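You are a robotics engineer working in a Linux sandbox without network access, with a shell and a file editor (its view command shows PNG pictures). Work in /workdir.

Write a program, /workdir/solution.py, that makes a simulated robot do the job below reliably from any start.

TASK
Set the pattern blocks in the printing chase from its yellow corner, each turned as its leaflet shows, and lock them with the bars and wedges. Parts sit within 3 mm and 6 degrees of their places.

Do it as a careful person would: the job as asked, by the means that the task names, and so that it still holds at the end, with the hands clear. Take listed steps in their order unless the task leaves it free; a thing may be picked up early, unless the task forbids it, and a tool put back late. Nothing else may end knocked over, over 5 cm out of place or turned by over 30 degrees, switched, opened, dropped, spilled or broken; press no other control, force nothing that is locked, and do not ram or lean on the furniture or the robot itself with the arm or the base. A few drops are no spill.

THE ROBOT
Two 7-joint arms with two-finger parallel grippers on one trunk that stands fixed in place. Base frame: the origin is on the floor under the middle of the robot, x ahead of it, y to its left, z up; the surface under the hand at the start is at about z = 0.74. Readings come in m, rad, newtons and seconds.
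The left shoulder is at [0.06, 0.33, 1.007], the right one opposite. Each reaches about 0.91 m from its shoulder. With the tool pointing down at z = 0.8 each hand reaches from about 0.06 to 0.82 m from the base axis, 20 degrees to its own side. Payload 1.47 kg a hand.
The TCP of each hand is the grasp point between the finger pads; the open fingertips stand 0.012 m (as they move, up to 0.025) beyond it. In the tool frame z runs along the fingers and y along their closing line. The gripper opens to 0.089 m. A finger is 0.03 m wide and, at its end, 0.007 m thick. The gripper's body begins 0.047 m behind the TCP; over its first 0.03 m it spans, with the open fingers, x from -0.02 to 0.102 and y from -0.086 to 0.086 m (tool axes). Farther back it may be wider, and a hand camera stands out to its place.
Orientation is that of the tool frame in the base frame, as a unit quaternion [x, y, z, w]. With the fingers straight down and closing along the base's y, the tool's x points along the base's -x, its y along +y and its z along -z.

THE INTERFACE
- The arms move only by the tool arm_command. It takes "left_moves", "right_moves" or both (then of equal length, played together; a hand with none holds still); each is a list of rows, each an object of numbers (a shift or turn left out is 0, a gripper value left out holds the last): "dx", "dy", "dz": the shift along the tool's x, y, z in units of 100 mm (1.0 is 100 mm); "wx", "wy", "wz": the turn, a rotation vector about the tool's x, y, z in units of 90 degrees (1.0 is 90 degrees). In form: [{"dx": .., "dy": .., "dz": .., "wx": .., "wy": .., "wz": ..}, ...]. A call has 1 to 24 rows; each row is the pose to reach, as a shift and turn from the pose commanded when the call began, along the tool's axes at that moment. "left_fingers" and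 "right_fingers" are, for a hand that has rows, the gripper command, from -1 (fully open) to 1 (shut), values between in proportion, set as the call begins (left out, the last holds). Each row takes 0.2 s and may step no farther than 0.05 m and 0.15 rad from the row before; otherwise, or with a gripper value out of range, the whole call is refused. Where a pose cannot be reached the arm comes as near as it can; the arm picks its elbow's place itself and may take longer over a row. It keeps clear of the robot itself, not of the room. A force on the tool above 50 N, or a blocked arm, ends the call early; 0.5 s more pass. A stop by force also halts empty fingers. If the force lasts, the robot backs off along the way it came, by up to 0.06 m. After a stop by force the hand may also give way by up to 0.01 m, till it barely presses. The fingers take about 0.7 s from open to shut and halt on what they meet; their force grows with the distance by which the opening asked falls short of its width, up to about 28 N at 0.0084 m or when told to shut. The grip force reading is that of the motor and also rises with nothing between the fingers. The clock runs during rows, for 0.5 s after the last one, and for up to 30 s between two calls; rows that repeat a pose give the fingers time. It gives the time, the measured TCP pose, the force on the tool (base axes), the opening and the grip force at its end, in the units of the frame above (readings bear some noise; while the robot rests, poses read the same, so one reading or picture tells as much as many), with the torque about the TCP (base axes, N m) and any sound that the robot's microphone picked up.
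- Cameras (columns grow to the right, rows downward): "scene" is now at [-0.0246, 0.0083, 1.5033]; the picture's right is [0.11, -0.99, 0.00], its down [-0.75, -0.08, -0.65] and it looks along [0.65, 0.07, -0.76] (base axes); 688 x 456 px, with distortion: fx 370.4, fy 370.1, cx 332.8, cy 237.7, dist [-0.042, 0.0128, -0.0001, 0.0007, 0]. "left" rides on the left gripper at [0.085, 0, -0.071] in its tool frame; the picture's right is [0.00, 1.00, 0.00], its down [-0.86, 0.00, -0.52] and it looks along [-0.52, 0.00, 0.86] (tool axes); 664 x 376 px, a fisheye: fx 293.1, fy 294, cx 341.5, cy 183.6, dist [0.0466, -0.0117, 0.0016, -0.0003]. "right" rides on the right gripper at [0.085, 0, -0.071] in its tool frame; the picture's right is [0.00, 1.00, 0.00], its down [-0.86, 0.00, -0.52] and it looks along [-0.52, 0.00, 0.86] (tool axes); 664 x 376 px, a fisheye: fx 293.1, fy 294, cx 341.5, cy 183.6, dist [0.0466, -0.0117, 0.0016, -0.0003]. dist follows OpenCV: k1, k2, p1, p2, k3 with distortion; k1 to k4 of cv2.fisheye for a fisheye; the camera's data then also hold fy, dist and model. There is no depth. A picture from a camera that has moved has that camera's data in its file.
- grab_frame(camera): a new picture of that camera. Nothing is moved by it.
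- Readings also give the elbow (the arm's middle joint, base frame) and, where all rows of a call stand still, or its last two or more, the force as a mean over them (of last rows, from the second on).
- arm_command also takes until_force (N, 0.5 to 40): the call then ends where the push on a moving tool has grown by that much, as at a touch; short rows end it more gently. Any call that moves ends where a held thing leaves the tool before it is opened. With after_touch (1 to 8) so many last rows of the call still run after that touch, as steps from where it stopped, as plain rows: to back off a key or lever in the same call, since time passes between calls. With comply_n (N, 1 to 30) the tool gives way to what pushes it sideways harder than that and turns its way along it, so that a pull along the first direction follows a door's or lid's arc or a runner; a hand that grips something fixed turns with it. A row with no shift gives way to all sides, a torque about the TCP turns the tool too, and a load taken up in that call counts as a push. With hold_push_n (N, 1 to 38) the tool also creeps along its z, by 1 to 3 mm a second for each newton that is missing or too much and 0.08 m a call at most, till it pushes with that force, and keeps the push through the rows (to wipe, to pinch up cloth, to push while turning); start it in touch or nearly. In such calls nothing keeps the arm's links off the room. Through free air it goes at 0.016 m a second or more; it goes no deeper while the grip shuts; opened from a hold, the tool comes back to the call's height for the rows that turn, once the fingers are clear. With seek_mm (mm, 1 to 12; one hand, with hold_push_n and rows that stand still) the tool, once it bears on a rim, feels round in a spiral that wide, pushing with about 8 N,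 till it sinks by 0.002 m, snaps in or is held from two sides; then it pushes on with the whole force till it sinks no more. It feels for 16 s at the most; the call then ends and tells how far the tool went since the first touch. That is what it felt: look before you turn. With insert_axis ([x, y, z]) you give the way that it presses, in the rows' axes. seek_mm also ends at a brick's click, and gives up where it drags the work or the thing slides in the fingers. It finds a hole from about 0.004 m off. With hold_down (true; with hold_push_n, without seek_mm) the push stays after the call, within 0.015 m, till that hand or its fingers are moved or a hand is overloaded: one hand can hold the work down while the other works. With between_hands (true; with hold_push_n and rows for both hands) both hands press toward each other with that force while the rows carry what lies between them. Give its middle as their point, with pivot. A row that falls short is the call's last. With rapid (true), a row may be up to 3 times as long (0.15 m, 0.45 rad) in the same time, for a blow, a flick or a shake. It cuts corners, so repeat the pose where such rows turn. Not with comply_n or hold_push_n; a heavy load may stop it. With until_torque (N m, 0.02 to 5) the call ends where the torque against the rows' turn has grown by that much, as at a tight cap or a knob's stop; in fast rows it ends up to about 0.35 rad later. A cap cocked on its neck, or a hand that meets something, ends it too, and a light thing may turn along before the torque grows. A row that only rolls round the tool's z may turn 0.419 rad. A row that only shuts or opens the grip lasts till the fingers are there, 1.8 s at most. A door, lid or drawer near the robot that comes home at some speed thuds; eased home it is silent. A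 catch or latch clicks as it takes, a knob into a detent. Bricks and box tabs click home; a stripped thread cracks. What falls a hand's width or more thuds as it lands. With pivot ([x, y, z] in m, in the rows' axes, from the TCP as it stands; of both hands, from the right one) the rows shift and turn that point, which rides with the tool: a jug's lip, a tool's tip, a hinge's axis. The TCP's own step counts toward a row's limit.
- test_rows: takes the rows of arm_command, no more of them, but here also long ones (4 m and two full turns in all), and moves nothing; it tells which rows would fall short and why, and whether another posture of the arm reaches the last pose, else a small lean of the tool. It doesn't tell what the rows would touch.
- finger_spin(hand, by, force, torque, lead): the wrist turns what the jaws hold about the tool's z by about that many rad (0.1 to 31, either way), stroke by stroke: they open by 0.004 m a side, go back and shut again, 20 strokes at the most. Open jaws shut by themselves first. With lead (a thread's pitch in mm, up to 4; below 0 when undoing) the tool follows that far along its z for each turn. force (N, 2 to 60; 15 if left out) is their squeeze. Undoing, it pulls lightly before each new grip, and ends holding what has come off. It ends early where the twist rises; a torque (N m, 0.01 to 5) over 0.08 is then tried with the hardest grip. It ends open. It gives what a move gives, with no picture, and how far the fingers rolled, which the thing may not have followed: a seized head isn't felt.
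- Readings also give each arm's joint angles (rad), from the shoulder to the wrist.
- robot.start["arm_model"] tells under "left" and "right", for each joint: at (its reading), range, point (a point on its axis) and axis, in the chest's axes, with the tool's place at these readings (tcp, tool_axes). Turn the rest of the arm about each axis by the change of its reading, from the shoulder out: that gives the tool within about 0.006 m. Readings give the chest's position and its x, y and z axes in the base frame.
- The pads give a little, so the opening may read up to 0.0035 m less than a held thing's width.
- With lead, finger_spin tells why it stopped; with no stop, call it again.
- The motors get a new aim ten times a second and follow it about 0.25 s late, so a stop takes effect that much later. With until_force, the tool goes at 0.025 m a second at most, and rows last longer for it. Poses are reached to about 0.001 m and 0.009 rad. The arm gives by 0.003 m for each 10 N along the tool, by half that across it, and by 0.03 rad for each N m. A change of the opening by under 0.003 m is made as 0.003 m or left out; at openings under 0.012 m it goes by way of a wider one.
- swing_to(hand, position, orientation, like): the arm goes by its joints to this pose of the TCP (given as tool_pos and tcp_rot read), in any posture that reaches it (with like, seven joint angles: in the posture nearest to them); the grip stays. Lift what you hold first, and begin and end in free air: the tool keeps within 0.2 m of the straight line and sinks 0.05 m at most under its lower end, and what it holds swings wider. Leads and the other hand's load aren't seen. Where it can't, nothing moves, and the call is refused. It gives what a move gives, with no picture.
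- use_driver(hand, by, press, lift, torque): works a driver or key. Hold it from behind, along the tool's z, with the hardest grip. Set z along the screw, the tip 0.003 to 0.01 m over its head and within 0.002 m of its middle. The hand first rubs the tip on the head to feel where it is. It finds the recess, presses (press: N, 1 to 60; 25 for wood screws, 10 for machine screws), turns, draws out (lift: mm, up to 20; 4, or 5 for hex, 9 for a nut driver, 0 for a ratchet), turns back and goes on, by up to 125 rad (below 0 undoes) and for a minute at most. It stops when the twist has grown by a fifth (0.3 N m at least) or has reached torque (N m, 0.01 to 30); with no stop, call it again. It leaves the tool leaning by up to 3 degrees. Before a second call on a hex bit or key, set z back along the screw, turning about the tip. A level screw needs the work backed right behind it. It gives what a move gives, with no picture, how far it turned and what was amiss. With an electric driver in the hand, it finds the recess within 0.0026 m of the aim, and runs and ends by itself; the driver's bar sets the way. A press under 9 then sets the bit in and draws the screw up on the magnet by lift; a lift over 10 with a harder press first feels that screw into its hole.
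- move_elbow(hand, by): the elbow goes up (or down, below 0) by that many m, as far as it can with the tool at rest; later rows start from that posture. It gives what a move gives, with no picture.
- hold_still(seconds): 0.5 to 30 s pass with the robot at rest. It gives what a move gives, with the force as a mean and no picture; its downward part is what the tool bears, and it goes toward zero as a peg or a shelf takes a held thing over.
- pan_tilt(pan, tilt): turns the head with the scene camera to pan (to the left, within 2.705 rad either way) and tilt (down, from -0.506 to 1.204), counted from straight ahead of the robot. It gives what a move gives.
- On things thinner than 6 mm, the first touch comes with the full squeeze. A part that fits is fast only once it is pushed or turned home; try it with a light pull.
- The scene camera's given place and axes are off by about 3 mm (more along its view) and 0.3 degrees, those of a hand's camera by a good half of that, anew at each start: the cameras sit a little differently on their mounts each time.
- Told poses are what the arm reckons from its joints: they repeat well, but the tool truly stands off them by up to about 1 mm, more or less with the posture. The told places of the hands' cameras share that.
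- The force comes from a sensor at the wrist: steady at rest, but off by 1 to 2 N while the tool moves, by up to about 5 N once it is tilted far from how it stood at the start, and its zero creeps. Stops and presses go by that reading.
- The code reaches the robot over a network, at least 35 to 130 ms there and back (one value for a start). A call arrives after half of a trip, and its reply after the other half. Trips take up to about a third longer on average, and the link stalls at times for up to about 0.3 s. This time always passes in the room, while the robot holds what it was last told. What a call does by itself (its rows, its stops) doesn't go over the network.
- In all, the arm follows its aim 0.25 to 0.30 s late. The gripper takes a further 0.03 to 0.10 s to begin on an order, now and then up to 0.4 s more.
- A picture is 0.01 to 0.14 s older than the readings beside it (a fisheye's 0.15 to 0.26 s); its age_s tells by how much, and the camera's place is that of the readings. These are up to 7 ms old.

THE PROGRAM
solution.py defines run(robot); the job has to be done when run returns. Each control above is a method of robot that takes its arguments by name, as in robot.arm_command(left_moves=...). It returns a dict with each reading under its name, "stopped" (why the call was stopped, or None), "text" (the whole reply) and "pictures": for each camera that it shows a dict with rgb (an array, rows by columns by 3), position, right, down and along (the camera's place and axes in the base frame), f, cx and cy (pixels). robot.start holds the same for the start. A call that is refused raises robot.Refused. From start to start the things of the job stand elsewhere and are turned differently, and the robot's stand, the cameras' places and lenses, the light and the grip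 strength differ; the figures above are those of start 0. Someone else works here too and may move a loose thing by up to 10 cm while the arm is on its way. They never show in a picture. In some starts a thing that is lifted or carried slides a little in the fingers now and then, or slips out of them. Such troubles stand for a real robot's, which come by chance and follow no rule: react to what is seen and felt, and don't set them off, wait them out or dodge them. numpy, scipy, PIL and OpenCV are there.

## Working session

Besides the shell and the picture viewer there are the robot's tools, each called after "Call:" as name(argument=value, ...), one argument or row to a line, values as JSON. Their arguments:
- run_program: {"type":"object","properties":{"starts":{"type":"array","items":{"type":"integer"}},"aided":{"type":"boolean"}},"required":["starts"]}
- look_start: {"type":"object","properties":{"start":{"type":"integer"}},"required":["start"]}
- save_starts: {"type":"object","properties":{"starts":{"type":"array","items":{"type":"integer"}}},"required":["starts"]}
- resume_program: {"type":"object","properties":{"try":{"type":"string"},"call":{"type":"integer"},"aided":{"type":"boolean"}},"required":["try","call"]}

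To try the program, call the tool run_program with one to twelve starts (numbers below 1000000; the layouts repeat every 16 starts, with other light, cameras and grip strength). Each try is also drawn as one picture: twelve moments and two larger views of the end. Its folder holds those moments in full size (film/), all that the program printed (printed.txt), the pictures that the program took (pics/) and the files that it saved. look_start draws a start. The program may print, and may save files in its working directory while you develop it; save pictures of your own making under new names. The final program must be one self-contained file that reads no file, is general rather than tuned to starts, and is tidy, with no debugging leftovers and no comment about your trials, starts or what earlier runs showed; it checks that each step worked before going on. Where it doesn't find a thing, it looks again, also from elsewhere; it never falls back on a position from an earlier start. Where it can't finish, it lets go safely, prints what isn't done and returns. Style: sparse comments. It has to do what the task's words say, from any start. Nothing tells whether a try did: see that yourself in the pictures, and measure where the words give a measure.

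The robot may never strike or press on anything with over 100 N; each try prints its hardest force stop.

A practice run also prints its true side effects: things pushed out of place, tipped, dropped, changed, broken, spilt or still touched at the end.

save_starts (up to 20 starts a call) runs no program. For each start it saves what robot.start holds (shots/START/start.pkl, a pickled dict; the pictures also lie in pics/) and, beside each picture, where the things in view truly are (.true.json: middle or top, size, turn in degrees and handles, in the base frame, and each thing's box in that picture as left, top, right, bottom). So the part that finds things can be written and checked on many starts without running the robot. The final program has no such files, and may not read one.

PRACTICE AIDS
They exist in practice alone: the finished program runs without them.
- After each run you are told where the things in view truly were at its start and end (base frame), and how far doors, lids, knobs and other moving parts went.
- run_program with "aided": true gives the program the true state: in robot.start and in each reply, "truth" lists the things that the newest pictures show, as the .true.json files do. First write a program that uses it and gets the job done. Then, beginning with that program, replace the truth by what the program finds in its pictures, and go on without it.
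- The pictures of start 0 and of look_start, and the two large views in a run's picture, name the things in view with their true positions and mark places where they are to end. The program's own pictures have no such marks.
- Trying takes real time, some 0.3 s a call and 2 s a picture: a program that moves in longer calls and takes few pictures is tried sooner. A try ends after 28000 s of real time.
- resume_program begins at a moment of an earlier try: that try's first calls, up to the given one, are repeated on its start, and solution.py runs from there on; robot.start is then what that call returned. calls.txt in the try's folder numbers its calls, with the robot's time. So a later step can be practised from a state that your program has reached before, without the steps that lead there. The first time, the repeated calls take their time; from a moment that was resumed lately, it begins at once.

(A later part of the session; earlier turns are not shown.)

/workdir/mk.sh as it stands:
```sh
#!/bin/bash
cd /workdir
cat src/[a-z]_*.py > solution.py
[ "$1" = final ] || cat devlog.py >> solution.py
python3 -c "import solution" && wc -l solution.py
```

```bash
cd /workdir && cat src/d_find* src/e_bench* src/e_fallen*; cat devlog.py ev.sh
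```

```text
def colour_cast(picture):
    """The camera's colour cast, from the commonest colour on the table."""
    view, sheet = View(picture), Sheet((0.3, -0.45), (0.7, 0.45), 5 * MM)
    seen = sheet.read(view, view.seen, TABLE) > 0.99
    chroma = np.stack([sheet.read(view, channel, TABLE)[seen] for channel in (view.red, view.blue)], 1)
    centre = TABLE_CHROMA
    for radius in (0.3, 0.2, 0.1, 0.1):
        centre = np.median(chroma[np.linalg.norm(chroma - centre, axis=1) < radius], 0)
    return centre - TABLE_CHROMA


def mounting(view, tool, opening):
    """The error of a hand camera's mounting, from where the open finger pads show in its picture."""
    tip, half, pads = fingertip(opening), opening / 2 + 0.8 * MM, []
    for side in (1, -1):
        sole = np.array([(-12 * MM, side * half), (12 * MM, side * half)])
        toe = np.array([(14.3 * MM, side * (half + 2 * MM)), (14.3 * MM, side * (half + 6 * MM))])
        pads += [(sole[::side], tip, tip, "dark"), (toe[::side], tip - 1.1 * MM, tip - 1.1 * MM, "dark")]
    pose, support, _ = fit_edges(view, pads, tool, (2 * MM,) * 3 + (0,) * 3, (12, 8, 5, 3, 2), spacing=MM)
    return Pose(view.pose.R.T @ (tool.p - pose.p)) if support > 0.7 else None


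def brightness(view, sheet):
    """Log brightness of the picture over that of the table."""
    table = sheet.read(view, view.colour("table"), TABLE) > 0.5
    return view.light - (np.median(sheet.read(view, view.light, TABLE)[table]) if table.any() else view.light.mean())


def find_table(view, sheet):
    """The outline of the table's top."""
    _, labels, stats, _ = cv2.connectedComponentsWithStats(
        cv2.erode((sheet.read(view, view.colour("table"), TABLE) > 0.5).astype(np.uint8), np.ones((3, 3), np.uint8)))
    large = 1 + np.flatnonzero(stats[1:, cv2.CC_STAT_AREA] > 0.1 * stats[1:, cv2.CC_STAT_AREA].max())
    return cv2.convexHull(sheet.xy[np.isin(labels, large)].astype(np.float32))


def find_leaflet(view, sheet):
    """The leaflet as a thin box, or None."""
    half = LEAFLET_WIDTH / 2
    white = sheet.read(view, ramp(brightness(view, sheet), 0.1, 0.35) * ramp(np.abs(view.red - view.blue), 0.25, 0.15), TABLE)
    table = sheet.read(view, view.colour("table"), TABLE)
    terms = [(white, [patch(0, 0.016, -half, half)], 1), (white, [patch(-0.016, 0, -half, half)], -1),
             (table, [patch(0, 0.1, -half, half)], -1),
             (table, [patch(0, 0.04, half + 0.01, half + 0.04), patch(0, 0.04, -half - 0.04, -half - 0.01)], 0.3)]
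    for _, foot in sheet.search(terms, np.arange(-30, 31, 3) * DEG, 0.6, 1, 1):
        guess = foot * Pose(R=spin([0, LEAFLET_LEAN - 90 * DEG, 0]))
        paper = [(patch(0, LEAFLET_HEIGHT, -half, half), 0, 0, "light")]
        pose = fit_edges(view, paper, guess, FLAT, spacing=10 * MM)[0]
        return Box("leaflet", pose * Pose((LEAFLET_HEIGHT / 2, 0, -0.02)), (LEAFLET_HEIGHT, LEAFLET_WIDTH, 0.02))


def find_trays(view, sheet):
    wood = sheet.read(view, view.colour("wood"), TRAY_FLOOR)
    inside, around = rectangle(*TRAY_HALF), rectangle(*(TRAY_HALF + 0.015))
    found = sheet.search([(wood, [inside], 1), (wood, [around, inside], -1)], np.arange(-45, 45, 3) * DEG, 0.4, 0.24, 2)
    return [fit_edges(view, shape_of("tray"), guess, FLAT, spacing=8 * MM)[0] for _, guess in found]


def find_chase(view, sheet):
    """The pose of the chase, or None."""
    grey = ramp(np.hypot(view.red, view.blue), 0.2, 0.12) * ramp(brightness(view, sheet), -0.1, -0.4)
    frame, yellow = sheet.read(view, grey, CHASE_TOP), sheet.read(view, view.colour("yellow"), CHASE_TOP)
    terms = [(frame, chase_outlines(), 1), (frame, chase_outlines()[1:], -0.5), (yellow, yellow_mark(), 0.5)]
    for _, guess in sheet.search(terms, np.arange(0, 360, 4) * DEG, 0.5, 1, 1):
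        pose, support, _ = fit_edges(view, shape_of("chase"), guess, FLAT, (6, 4, 3, 2, 2), spacing=5 * MM)
        return pose if support > 0.4 else None


def find_parts(view, sheet, floor_under):
    """The upright parts on a sheet, roughly placed, each with a score."""
    found, eye = [], view.pose.p
    for kind, (length, width, height) in SIZE.items():
        z, colour, top = TRAY_FLOOR - 2 * MM + height, view.colour(kind), rectangle(length / 2, width / 2)
        layer = sheet.read(view, colour, z)
        if kind in BLOCKS:
            inside, around, yaws = motif_outlines(kind), motif_outlines(kind) + [top], np.arange(0, 360, 9)
        else:
            foot = sheet.read(view, colour, z - height + (WEDGE_TAPER if kind == "wedge" else 6 * MM))
            layer = np.minimum(layer, np.maximum(foot, 0.6 * layer * (kind == "wedge")))
            inside, around = [top], [top, rectangle(length / 2 + 6 * MM, width / 2 + 6 * MM)]
            yaws = np.arange(0, 180, 3 if kind == "bar" else 9)
        if layer.sum() * sheet.step ** 2 < 100 * MM ** 2:
            continue
        for score, guess in sheet.search([(layer, inside, 1), (layer, around, -1)], yaws * DEG, 0.42, 0.85 * SIZE[kind][:2], 12):
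            floor = floor_under(guess.p)
            middle = eye + ([*guess.p[:2], z] - eye) * (floor + height - eye[2]) / (z - eye[2])
            found.append((score, Box(kind, Pose([*middle[:2], floor], guess.R))))
    return found


def find_grip(view, kind, grip):
    """The tool's pose in the frame of the part that it holds, or None. The part may have slid between the pads."""
    expected, shape, pads = view.tool * grip.inverse(), shape_of(kind), view.tool([0, 0, 0.018])
    view = copy.copy(view)
    view.seen, view.level = view.frame, np.median(view.rgb[view.outline(Box(kind, expected).points(2))]) + 15
    if kind == "wedge":
        toe = rectangle(SIZE[kind][0] / 2 - BEVEL, WEDGE_FOOT / 2)[1:3] * np.sign(grip.R[0, 0])
        shape.append((toe, 0, 0, kind))
    side = view.tool.R[:, 1]
    axes = np.stack([unit(np.cross(UP, side)), side, unit(np.cross(np.cross(UP, side), side))], 1)
    fits = []
    for down, pitch in itertools.product((0, 3 * MM, 6 * MM), (0, -6 * DEG, 6 * DEG)):
        guess = expected.turned(side * pitch, pads).shifted(-down * UP)
        pose, support, _ = fit_edges(view, shape, guess, (MM, 0.3 * MM, MM, 0, 1.5 * DEG, 0), axes=axes, spacing=1.5 * MM)
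        fits.append((support + 0.1 * (down == pitch == 0), pose))
    support, pose = max(fits, key=lambda fit: fit[0])
    return pose.inverse() * view.tool if support > 0.6 else None


class Bench:
    """What is known of the things on the table. `parts` stand upright on a floor, `fallen` ones lie anyhow."""

    def __init__(self, view):
        sheet = Sheet((0.2, -0.75), (1.1, 0.75), 4 * MM)
        self.table = find_table(view, sheet)
        self.leaflet = find_leaflet(view, sheet)
        if self.leaflet is None:
            raise Trouble("the leaflet is not in sight")
        self.hide_leaflet(view)
        self.chase = find_chase(view, sheet)
        self.trays = [tray for tray in find_trays(view, sheet) if self.on_table(tray.p, 0.08)]
        if self.chase is None or not self.trays:
            raise Trouble("the chase or the trays are not in sight")
        self.parts, self.fallen, self.seated = [], [], []
        self.carry = CARRY

    def hide_leaflet(self, view):
        view.seen[view.outline(Box("leaflet", self.leaflet.pose, self.leaflet.size + [0.02, 0.02, 0]).points(2))] = 0

    def on_table(self, point, margin):
        return cv2.pointPolygonTest(self.table, (float(point[0]), float(point[1])), True) > margin

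    def in_chase(self, point):
        return (np.abs(self.chase.inverse()(point)[:2]) < OUTER).all()

    def floor_under(self, point):
        if self.in_chase(point):
            return self.chase.p[2] + CHASE_FLOOR - TABLE
        return TRAY_FLOOR if any((np.abs(tray.inverse()(point)[:2]) < TRAY_HALF).all() for tray in self.trays) else TABLE

    def rims(self):
        return walls("chase", self.chase) + [wall for tray in self.trays for wall in walls("tray", tray)]

    def floors(self):
        trays = [Box("floor", tray, (*2 * TRAY_HALF, TRAY_FLOOR - TABLE)) for tray in self.trays]
        return trays + [Box("floor", self.chase, (2 * OUTER, 2 * OUTER, CHASE_FLOOR - TABLE))]

    def others(self, part=None):
        return [other for other in self.parts + self.fallen if other is not part]

    def forget(self, part):
        (self.parts if part in self.parts else self.fallen).remove(part)

    def missing(self):
        return [kind for kind in COUNT if sum(part.kind == kind for part in self.others()) < COUNT[kind]]

    def loose(self, slots):
        """The upright parts that do not lie in one of these places."""
        placed = [self.occupant(slot) for slot in slots]
        return [part for part in self.parts if part not in placed]

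    def upright(self, part):
        return part.pose.lean < 7 * DEG and abs(part.pose.p[2] - self.floor_under(part.pose.p)) < 4 * MM

    def settled(self, part, hidden_parts):
        """The part laid flat on its nearest face, if it is close to that and has nothing to lean on."""
        turn, floor = nearest_face(part.pose), self.floor_under(part.centre)
        level = Pose(R=part.pose.R @ turn.T)
        props = self.rims() + self.others() + [box for box in hidden_parts if box.top[2] < part.centre[2]]
        if level.lean > 15 * DEG or part.bottom > floor + 6 * MM or clearance(filled(part.points(2)), props) < 4 * MM:
            return part
        return Box(part.kind, Pose.flat(*part.centre[:2], floor, level.yaw) * resting(part.kind, turn))

    def offset(self, slot, part):
        """How far a part is from a place: x and y in the chase's frame, and the turn."""
        pose = self.chase.inverse() * part.pose
        return (pose.p - slot.pose.p)[:2], wrap(pose.yaw - slot.pose.yaw, 2 * np.pi if slot.kind in BLOCKS else np.pi)

    def occupant(self, slot):
        """The part that lies in a place, or near enough to be pushed there."""
        limit = 0.024 if slot.kind in BLOCKS else 0.012 if slot in self.seated else 0.005
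        for part in self.parts:
            shift, turn = self.offset(slot, part)
            if part.kind == slot.kind and np.abs(shift).max() < limit and abs(turn) < 15 * DEG:
                return part

    def move_chase(self, pose):
        change = pose * self.chase.inverse()
        for part in self.parts:
            if self.in_chase(part.pose.p):
                part.pose = change * part.pose
        self.chase = pose

    def shift_surroundings(self, shift):
        self.trays = [tray.shifted(shift) for tray in self.trays]
        self.leaflet.pose = self.leaflet.pose.shifted(shift)

    def sight_chase(self, view, held=(), spread=0):
        """Measure the chase afresh; False where the picture does not bear it out."""
        guesses = round_about(Pose.flat(*self.chase.p[:2], TABLE, self.chase.yaw), spread)
        pose, support, visible = fit_best(view, shape_with(self.seated), guesses, (3 * MM, 3 * MM, 1.5 * MM, 0, 0, 2 * DEG),
                                          reaches=(6, 4, 3, 2, 2), boxes=self.others() + list(held), spacing=3 * MM)
        if support < (0.55 if self.seated else 0.65) or visible < (0.4 if spread else 0.1):
            return False
        self.move_chase(pose)
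        return True

    def sight_trays(self, view):
        for i, tray in enumerate(self.trays):
            if np.linalg.norm((tray.p - view.pose.p)[:2]) < 0.12:
                pose, support, visible = fit_best(view, shape_of("tray"), round_about(tray, 0.01), FLAT, spacing=5 * MM)
                if support > 0.7 and visible > 0.5:
                    self.trays[i] = pose

    def sight_parts(self, view):
        """Bring the parts under a camera up to date."""
        eye = view.pose.p
        radius = min(0.3, 1.1 * (eye[2] - CHASE_TOP))
        self.hide_leaflet(view)
        for mark in yellow_mark():
            view.colour("wedge")[view.outline(self.chase(np.c_[mark, np.full(4, CHASE_TOP - TABLE)]), 3)] = 0
        sheet = Sheet(eye[:2] - radius - 0.04, eye[:2] + radius + 0.04, 2 * MM)
        fresh = []
        for _, part in sorted(find_parts(view, sheet, self.floor_under), key=lambda pair: -pair[0]):
            if self.on_table(part.pose.p, 0.01) and not any(overlap(part, other) for other in fresh + self.fallen):
                fresh.append(part)
        sure, kept = [], [part for part in self.parts if not gone(view, part, radius)]
        placed = [self.occupant(slot) for slot in self.seated if slot.kind in BLOCKS]
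        for part in fresh:
            boxes = self.rims() + [other for other in fresh if other is not part]
            guesses = [part.pose * Pose((x * MM, 0, 0)) for x in ((0, -6, 6) if part.kind == "wedge" else (0,))]
            pose, support, visible = fit_best(view, shape_of(part.kind), guesses, FLAT, boxes=boxes)
            if support > 0.55:
                part.pose = pose
                ends = part.top + np.outer([-1, 0, 1], pose.R[:, 0]) * (part.size[0] / 2 + (8 if part.kind == "wedge" else 2) * MM)
                whole = view.read(view.seen, ends).min() > 0.99 and view.read(view.seen, part.points()).mean() > 0.7
                plain = np.linalg.norm(part.top - eye) < 0.26
                clashes = [old for old in kept if overlap(part, old)]
                if any(old in placed and apart(old.pose, pose)[1] > 8 * DEG for old in clashes):
                    plain = plain and support * visible > 0.75
                if whole and level_distance(pose.p, eye) < radius and (plain or not clashes):
                    sure.append(part)
        self.parts = [part for part in kept if not any(overlap(part, new) for new in sure)] + sure
        for part in fresh:
            if part.kind in self.missing() and not any(overlap(part, old) for old in self.parts):
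                self.parts.append(part)
        return sure

    def borne_out(self, part, views):
        """Whether pictures from several sides agree that a part stands as it is thought to."""
        boxes = self.rims() + self.others(part)
        fits = [fit_edges(view, shape_of(part.kind), part.pose, np.array(FLAT) / 10, (2, 2), boxes)[1:] for view in views]
        supports = [support for support, visible in fits if visible > 0.5]
        return len(supports) < 2 or np.mean(supports) > 0.55


def overlap(a, b):
    core = Box("core", a.pose * Pose(UP * a.size[2] / 2), np.maximum(a.size - 18 * MM, 0) * [1, 1, 0])
    return b.distance(core.points(9)).min() < 3 * MM


def same_part(part, sightings):
    """The sighting that shows a part about as it was thought to lie, or None."""
    period = 2 * np.pi if part.kind in BLOCKS else np.pi
    for new in sightings:
        turn = wrap(new.pose.yaw - part.pose.yaw, period)
        if new.kind == part.kind and np.linalg.norm(new.pose.p - part.pose.p) < 0.015 and abs(turn) < 12 * DEG:
            new.pose = Pose.flat(*new.pose.p, part.pose.yaw + turn)
            return new


def gone(view, part, radius):
    """Whether a picture shows plainly that a part is no longer where it was."""
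    if part.kind in BLOCKS:
        spots = motif_outlines(part.kind)[-1]
< truncated lines 278-339 >
...0, 0), 0.4 * k) for k in (5, 3, 1)])
        return np.moveaxis(maps, 0, 1)

    def cells(self, xy):
        index = np.round((xy - self.sheet.xy[0, 0]) / self.sheet.step).astype(np.int32)
        index = np.clip(index, 0, np.array(self.sheet.xy.shape[1::-1]) - 1)
        return index[..., 1], index[..., 0]

    def flatten(self, eye, points):
        return eye[:2] + (points[..., :2] - eye[:2]) * (eye[2] - self.LEVEL) / (eye[2] - points[..., 2:])

    def heights(self, parts):
        """A map of the heights of the trays, the chase and these parts."""
        heights = np.full(self.sheet.xy.shape[:2], TABLE, np.float32)
        for box in sorted(self.bench.floors() + self.bench.rims() + parts, key=lambda box: box.points(2)[:, 2].max()):
            corners = box.points(2)
            cells = np.round((corners[:, :2] - self.sheet.xy[0, 0]) / self.sheet.step).astype(np.int32)
            cv2.fillConvexPoly(heights, cv2.convexHull(cells), float(np.sort(corners[:, 2])[4]))
        return heights

    def score(self, solid, colours, ground, rests, R, p, sharpness):
        """How well poses suit the pictures, without sinking into the ground or floating over all that they may rest on."""
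        corners = np.einsum("nij,kj->nki", R, solid.corners) + p[:, None]
        edge = colour = weight = 0
        for view, seen, ridges, layer in zip(self.views, self.seen, self.ridges, colours):
            eye = view.pose.p
            facing = np.einsum("nij,ni->nj", R, eye - p) @ solid.normals.T > solid.depths + 8 * MM
            points, runs = solid.along_edges(self.flatten(eye, corners))
            ways = np.round(np.arctan2(runs[..., 1], runs[..., 0]) * self.BINS / np.pi).astype(np.int32) % self.BINS
            at = self.cells(points)
            weights = (facing[:, solid.edges[2]] | facing[:, solid.edges[3]]) * seen[at] * np.linalg.norm(runs, axis=2) ** 0.5
            weights *= solid.weights
            edge += (weights * ridges[sharpness][(ways, *at)]).sum(1)
            colour += (weights * layer[self.cells(0.8 * points + 0.2 * points.mean(1, keepdims=True))]).sum(1)
            weight += weights.sum(1)
        points = solid.along_edges(corners)[0]
        at, z = self.cells(points[..., :2]), points[..., 2]
        astray = np.maximum((ground[at] - z).max(1), (z - rests[at]).min(1) - RELIEF)
        return edge * colour / (weight + 0.25 * solid.total) ** 2 * ramp(astray, 12 * MM, 2.5 * MM)

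    def scatter(self, kind, solid, grounds, places):
        """Poses in which a part might have come to rest at these places."""
        n, random = len(places), self.random
        R = np.array(FACES_UP)[random.integers(5 if kind == "wedge" else 2, size=n)]
        hinges = random.integers(4, size=n) * 90 * DEG + random.normal(0, 20 * DEG, n) * (random.random(n) < 0.3)
        leans = random.uniform(0, 45 * DEG, n) * (random.random(n) < 0.6) * (1 - 0.6 * (kind == "bar") * np.abs(np.sin(hinges)))
        R = spin(np.outer(random.uniform(0, 2 * np.pi, n), UP)) @ spin(np.c_[np.cos(hinges), np.sin(hinges), 0 * leans] * leans[:, None]) @ R
        points = solid.along_edges(np.einsum("nij,kj->nki", R, solid.corners))[0]
        under = grounds[(random.integers(len(grounds), size=(n, 1)), *self.cells(points[..., :2] + places[:, None]))]
        return R, np.c_[places, (under - points[..., 2]).max(1)]

    def climb(self, judge, R, p, rounds):
        """Keep the best poses and better each by small random steps."""
        for sharpness, keep, tries, shift, turn in rounds:
            best = np.argsort(-judge(R, p, sharpness))[:keep]
            R, p, rows = R[best], p[best], np.arange(len(best))
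            for _ in range(4):
                size = self.random.random((tries, len(best), 1)) * (np.arange(tries) > 0)[:, None, None]
                turns = spin((self.random.normal(0, turn * DEG, (tries, len(best), 3)) * size).reshape(-1, 3))
                Rs = turns.reshape(tries, -1, 3, 3) @ R
                ps = p + self.random.normal(0, shift * MM, (tries, len(best), 3)) * size
                scores = judge(Rs.reshape(-1, 3, 3), ps.reshape(-1, 3), sharpness).reshape(tries, -1)
                R, p = Rs[scores.argmax(0), rows], ps[scores.argmax(0), rows]
        order = np.argsort(-scores.max(0))
        return R[order], p[order], scores.max(0)[order]

    def relief(self, part):
        """Evidence that a block's top bears its relief: above zero where colour shows there, below where it is plain."""
        t = np.linspace(-0.013, 0.013, 7)
        spots = part.pose([(x, y, part.size[2] - MM) for x in t for y in t])
        evidence = 0
        for view in self.views:
            facing = max(0, unit(view.pose.p - part.top) @ part.pose.R[:, 2] - 0.1)
            colour = np.max([view.read(view.colour(kind), spots) for kind in BLOCKS], 0)
            evidence += facing * (view.read(view.seen, spots) * (colour - 0.12)).mean()
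        return evidence

    def find(self, kind, place, radius):
        """The likeliest way that a part of a kind lies near a place, with a score that is over 1 for a good match."""
        solid, random, known = Solid(kind), self.random, self.bench.others()
        grounds = np.array([self.heights(known), self.heights(known + self.earlier)])
        names = ("wood", kind) if kind in BLOCKS else (kind,)
        colours = [self.sheet.read(view, np.max([view.colour(name) for name in names], 0), self.LEVEL) for view in self.views]
        judge = functools.partial(self.score, solid, colours, cv2.erode(grounds[0], np.ones((5, 5))), cv2.dilate(grounds[1], np.ones((9, 9))))
        likely = cv2.blur(sum(colours) / (sum(self.seen) + 0.5), (15, 15)) ** 3 * np.where(grounds[0] > CHASE_TOP + MM, 0.3, 1)
        likely = (likely * (np.linalg.norm(self.sheet.xy - place[:2], axis=2) < radius)).ravel() + 1e-12
        places = self.sheet.xy.reshape(-1, 2)[random.choice(len(likely), 16000, p=likely / likely.sum())]
        _, p, _ = self.climb(judge, *self.scatter(kind, solid, grounds, places), [(0, 120, 10, 3, 7)])
        places = p[random.integers(12, size=10000), :2] + random.normal(0, 5 * MM, (10000, 2))
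        R, p, _ = self.climb(judge, *self.scatter(kind, solid, grounds, places), [(0, 150, 10, 3, 7), (1, 50, 20, 2, 5), (2, 20, 40, 1.2, 3)])
        R, p = (R[:4, None] @ FACES_UP).reshape(-1, 3, 3), np.repeat(p[:4], len(FACES_UP), 0)
        R, p, scores = self.climb(judge, R, p, [(1, 24, 30, 2, 3), (2, 24, 40, 1.2, 3), (2, 10, 60, 0.6, 1.5)])
        ways = [Box(kind, Pose(p[0], R[0] @ face) * Pose(-UP * body_height(kind) / 2)) for face in (FACES_UP[0], FACES_UP[3])]
        part = max(ways, key=self.relief) if kind in BLOCKS else ways[int(kind == "bar" and R[0, 2, 2] < 0)]
        return self.bench.settled(part, self.earlier), scores[0] / {"wedge": 0.22, "bar": 0.33}.get(kind, 0.43)


import time as _time
_T = {}
def _f(v, k=1000, n=1):
    return "(" + ",".join(f"{x*k:.{n}f}" for x in np.ravel(v)) + ")"
def _pose(p):
    return _f(p.p) + f"y{p.yaw/DEG:.1f}"
class _Robot:
    def __init__(s, r):
        s.r = r; s.start = r.start; s.Refused = r.Refused; s.n = 0
    def __getattr__(s, name):
        f = getattr(s.r, name)
        def call(**k):
            s.n += 1
            o = f(**k); _T["t"] = o.get("time", _T.get("t")); _T["n"] = s.n; _T["o"] = o
            if "truth" in o: _T["truth"] = o["truth"]
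            for sd in ("left", "right"):
                j = o.get(sd + "_joint angles")
                if j is not None and name == "arm_command" and sd + "_moves" in k and (j[5] < 0.0 or abs(j[4]) > 2): _log("    wrist", sd, _f(j, 1, 2))
            if name not in ("grab_frame", "test_rows"):
                extra = [l[:130] for l in o["text"].split("\n") if l.strip() and not any(l.startswith(x) for x in ("time", "left_", "right_", "chest", "head", "left joints", "right joints", "stopped", "truth"))]
                if extra: _log("    .", name, extra)
                if o["stopped"] and not k.get("until_force"): _log("    STOPPED", o["stopped"][:200])
            return o
        return call
_LINES = []
def _log(*a):
    _LINES.append(" ".join([f"[{_T.get('n',0)} {_T.get('t',0):.0f}]", *map(str, a)]))
    open("log.txt", "a").write(_LINES[-1] + "\n")
def _wrap(owner, name, after=None, before=None):
    f = getattr(owner, name) if not isinstance(owner, dict) else owner[name]
    def g(*a, **k):
        if before: before(*a, **k)
        t = _time.process_time()
        try:
            r = f(*a, **k)
        except Trouble as e:
            if not getattr(e, "told", 0): _log("!! Trouble in", name, e); e.told = 1
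            raise
        _T["dt"] = _time.process_time() - t
        if after: after(r, *a, **k)
        return r
    if isinstance(owner, dict): owner[name] = g
    else: setattr(owner, name, g)
def _truth(part):
    tr = _T.get("truth") or []
    tr = tr.get("things", []) if isinstance(tr, dict) else tr
    c = [t for t in tr if "centre" in t and t["name"].startswith(part.kind)]
    if not c: return ""
    t = min(c, key=lambda t: np.linalg.norm(np.array(t["centre"]) - part.centre))
    return " true-est " + _f(np.array(t["centre"]) - part.centre)
def _feel(r, h, goal, guard, **k):
    o = _T["o"]
    _log(f"    feel {h.side[0]} g{guard} short {r*1000:.1f} err", _f(h.pose.p - goal.p), "F", _f(h.force, 1), f"op {h.opening*1000:.1f}", "STOP" if o["stopped"] else "")
_wrap(Hand, "feel", _feel)
_wrap(Hand, "move")
_wrap(Hand, "set_fingers", lambda r, h, op: _log(f"    fingers {op*1000:.0f} -> {h.opening*1000:.1f} F", _f(h.force, 1)))
def _plan(r, pl, slot, parts):
    if r is None: return _log("PLAN", slot.name, None, len(parts))
    tool = r.part.pose * r.grip.pose
    _log("PLAN", slot.name, r.hand.side, "direct" if r.slot else "DETOUR", f"score {r.score:.2f} of {len(parts)}", _pose(r.part.pose), f"head {heading(tool)/DEG:.0f} tilt {180-tool.lean/DEG:.0f} cpu {_T['dt']:.1f}")
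_wrap(Planner, "plan", _plan)
def _same(r, part, sightings):
    _log("  same", None if r is None else _f(r.pose.p - part.pose.p) + f" {wrap(r.pose.yaw-part.pose.yaw)/DEG:.1f}" + _truth(r))
_wrap(globals(), "same_part", _same)
_fe = fit_edges
def fit_edges(*a, **k):
    r = _fe(*a, **k); _T["fit"] = r[1:]; _T["fits"] = (_T.get("fits", []) + [r[1]])[-9:]
    return r
def _grip(r, view, kind, grip):
    if r is None: return _log("  grip None", _f(_T["fits"], 1, 2))
    a, b = grip.inverse(), r.inverse()
    _log("  grip", kind, "shift", _f(Box(kind, b).top - Box(kind, a).top), "turn", _f(Rotation.from_matrix(b.R @ a.R.T).as_rotvec(), 1 / DEG), "fit", _f([_T["fits"][0], max(_T["fits"])], 1, 2), f"cpu {_T['dt']:.1f}")
_wrap(globals(), "find_grip", _grip)
def _chase0(b, *a, **k): _T["chase"] = b.chase
_wrap(Bench, "sight_chase", lambda r, b, *a, **k: _log("  chase", r, _pose(b.chase), "moved", _f(b.chase.p - _T["chase"].p), "fit", _f(_T["fit"], 1, 2)), _chase0)
_wrap(Bench, "sight_parts", lambda r, b, v: _log("  parts", "".join(str(sum(p.kind == k for p in b.parts)) for k in COUNT), "sure", len(r), f"cpu {_T['dt']:.1f}"))
def _inspect(r, job, hand):
    out = []
    for s in job.slots:
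        p = job.bench.occupant(s)
        if p is not None:
            sh, tu = job.bench.offset(s, p); out.append(f"{sh[0]*1000:.1f},{sh[1]*1000:.1f},{tu/DEG:.0f}" + ("" if p in r else "?"))
        else: out.append("-")
    _log("  forme", " ".join(out).rstrip(" -"))
_wrap(Job, "inspect", _inspect)
_wrap(Job, "push", None, lambda job, part, way, d: _log(f"  push {d*1000:.1f}", _f(way, 1)))
_wrap(Job, "press", lambda r, *a: _log(f"  press height {r*1000:.1f}"))
for _n in ("grasp", "take", "lay", "put", "lower", "fill", "step", "recover", "survey"): _wrap(Job, _n)
def _survey(r, job):
    b = job.bench
    _log("SURVEY", _pose(b.chase), [_pose(t) for t in b.trays], _pose(b.leaflet.pose), [_f(np.median(h.mounts, 0)) for h in job.hands if h.mounts])
_wrap(Job, "survey", _survey)
_STATES = []
def _P(p): return None if p is None else (p.p, p.R)
def _look(v, h):
    b = _T["job"].bench
    _STATES.append(dict(n=_T["n"], side=h.side, cast=h.cast, pose=_P(v.pose), tool=_P(v.tool), opening=h.opening, held=h.held, grip=_P(h.grip), position=v.picture["position"],
        chase=_P(b.chase), trays=[_P(t) for t in b.trays], leaflet=_P(b.leaflet.pose), table=b.table, parts=[(p.kind, _P(p.pose)) for p in b.parts], fallen=[(p.kind, _P(p.pose)) for p in b.fallen], seated=[s.name for s in b.seated], truth=_T.get("truth")))
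_wrap(Hand, "look", _look)
_wrap(Job, "work", None, lambda job: _T.update(job=job))
_wrap(Job, "recover", None, lambda job: _log("RECOVER at", _f(job.active.aim.p), job.active.held))
def _box(b): return f"{b.kind} {_f(b.centre)} up {_f(b.pose.R[:, 2], 1, 2)}" + _truth(b)
_wrap(Search, "find", lambda r, *a: _log(f"  search {r[1]:.2f}", _box(r[0])))
_wrap(Job, "examine", lambda r, job, p: _log("  examined: missing", job.bench.missing(), "fallen", [_box(b) for b in job.bench.fallen]), lambda job, p: _log("EXAMINE", _f(p)))
_wrap(Job, "park", None, lambda job, h: _T.update(u=0))
_wrap(Hand, "unfold", lambda r, h: _log("  unfold", h.side, _f(h.joints, 1, 2)), lambda h: _log("  posture", h.side, _f(h.joints, 1, 2)))
_wrap(Job, "glance", None, lambda job, p: _log("GLANCE", _f(p), job.bench.missing()))
_wrap(Bench, "borne_out", lambda r, b, part, v: r or _log("  not borne out", _box(part)))
_wrap(Hand, "falls_short", lambda r, h, st: r and _log("  SHORT", h.side, _f(r.p), f"head {heading(r)/DEG:.0f} lean {180-r.lean/DEG:.0f}", _T["o"]["text"][25:120]))
def _right(r, pl, part):
    if r is None: return _log("RIGHT None", _box(part))
    a, b = part.pose * r.grip.pose, r.place * r.grip.pose
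    t = lambda q: f"h{heading(q)/DEG:.0f} t{np.arctan2(q.R[2,0], -q.R[2,2])/DEG:.0f} r{np.arcsin(q.R[2,1])/DEG:.0f}"
    _log("RIGHT", part.kind, r.hand.side, f"{r.score:.1f} w{r.grip.width*1000:.0f} m{r.grip.merit:.1f} up {part.pose.R[2,2]:.2f}->{r.place.R[2,2]:.2f}", t(a), "->", t(b), _f(r.place.p), f"cpu {_T['dt']:.1f}")
_wrap(Planner, "righting", _right)
_wrap(Planner, "clearing", lambda r, pl, parts: _log("CLEAR", [_box(p) for p in parts], r and _box(r.part)))
_wrap(Job, "faults", lambda r, job: (_inspect([], job, None), _log("FAULTS", [s.name for s in r])))
_run = run
def run(robot):
    t = _time.time()
    try:
        _run(_Robot(robot))
        robot.grab_frame(camera="scene")
    finally:
        import pickle
        pickle.dump(_STATES, open("states.pkl", "wb"))
    _log("END real", round(_time.time() - t))
    print("\n".join(l[:90] for l in _LINES if any(k in l for k in ("!!", "END", "FAULTS")))[-500:])
#!/bin/bash
# ev.sh run [from] [to] [width]: events
awk -v a=${2:-0} -v b=${3:-99999} '{n=substr($1,2)+0; if (n>=a && n<=b) print}' /workdir/runs/$1/log.txt | grep -E "!!|DROP|RIGHT|EXAMINE|search|CLEAR|SHORT|DETOUR|GLANCE|not borne|STOPPED|out of reach|FAULTS|missing \['" | sed 's/   */ /g; s/ cpu [0-9.]*//; s/^\[\([0-9]*\) [0-9]*\]/\1/; s/Trouble in //; s/; the commanded.*//; s/ fallen \[.*//' | cut -c1-${4:-140}
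```

```bash
cd /workdir && ./mk.sh && cp -r src src_bak3
```

```text
2059 solution.py
```

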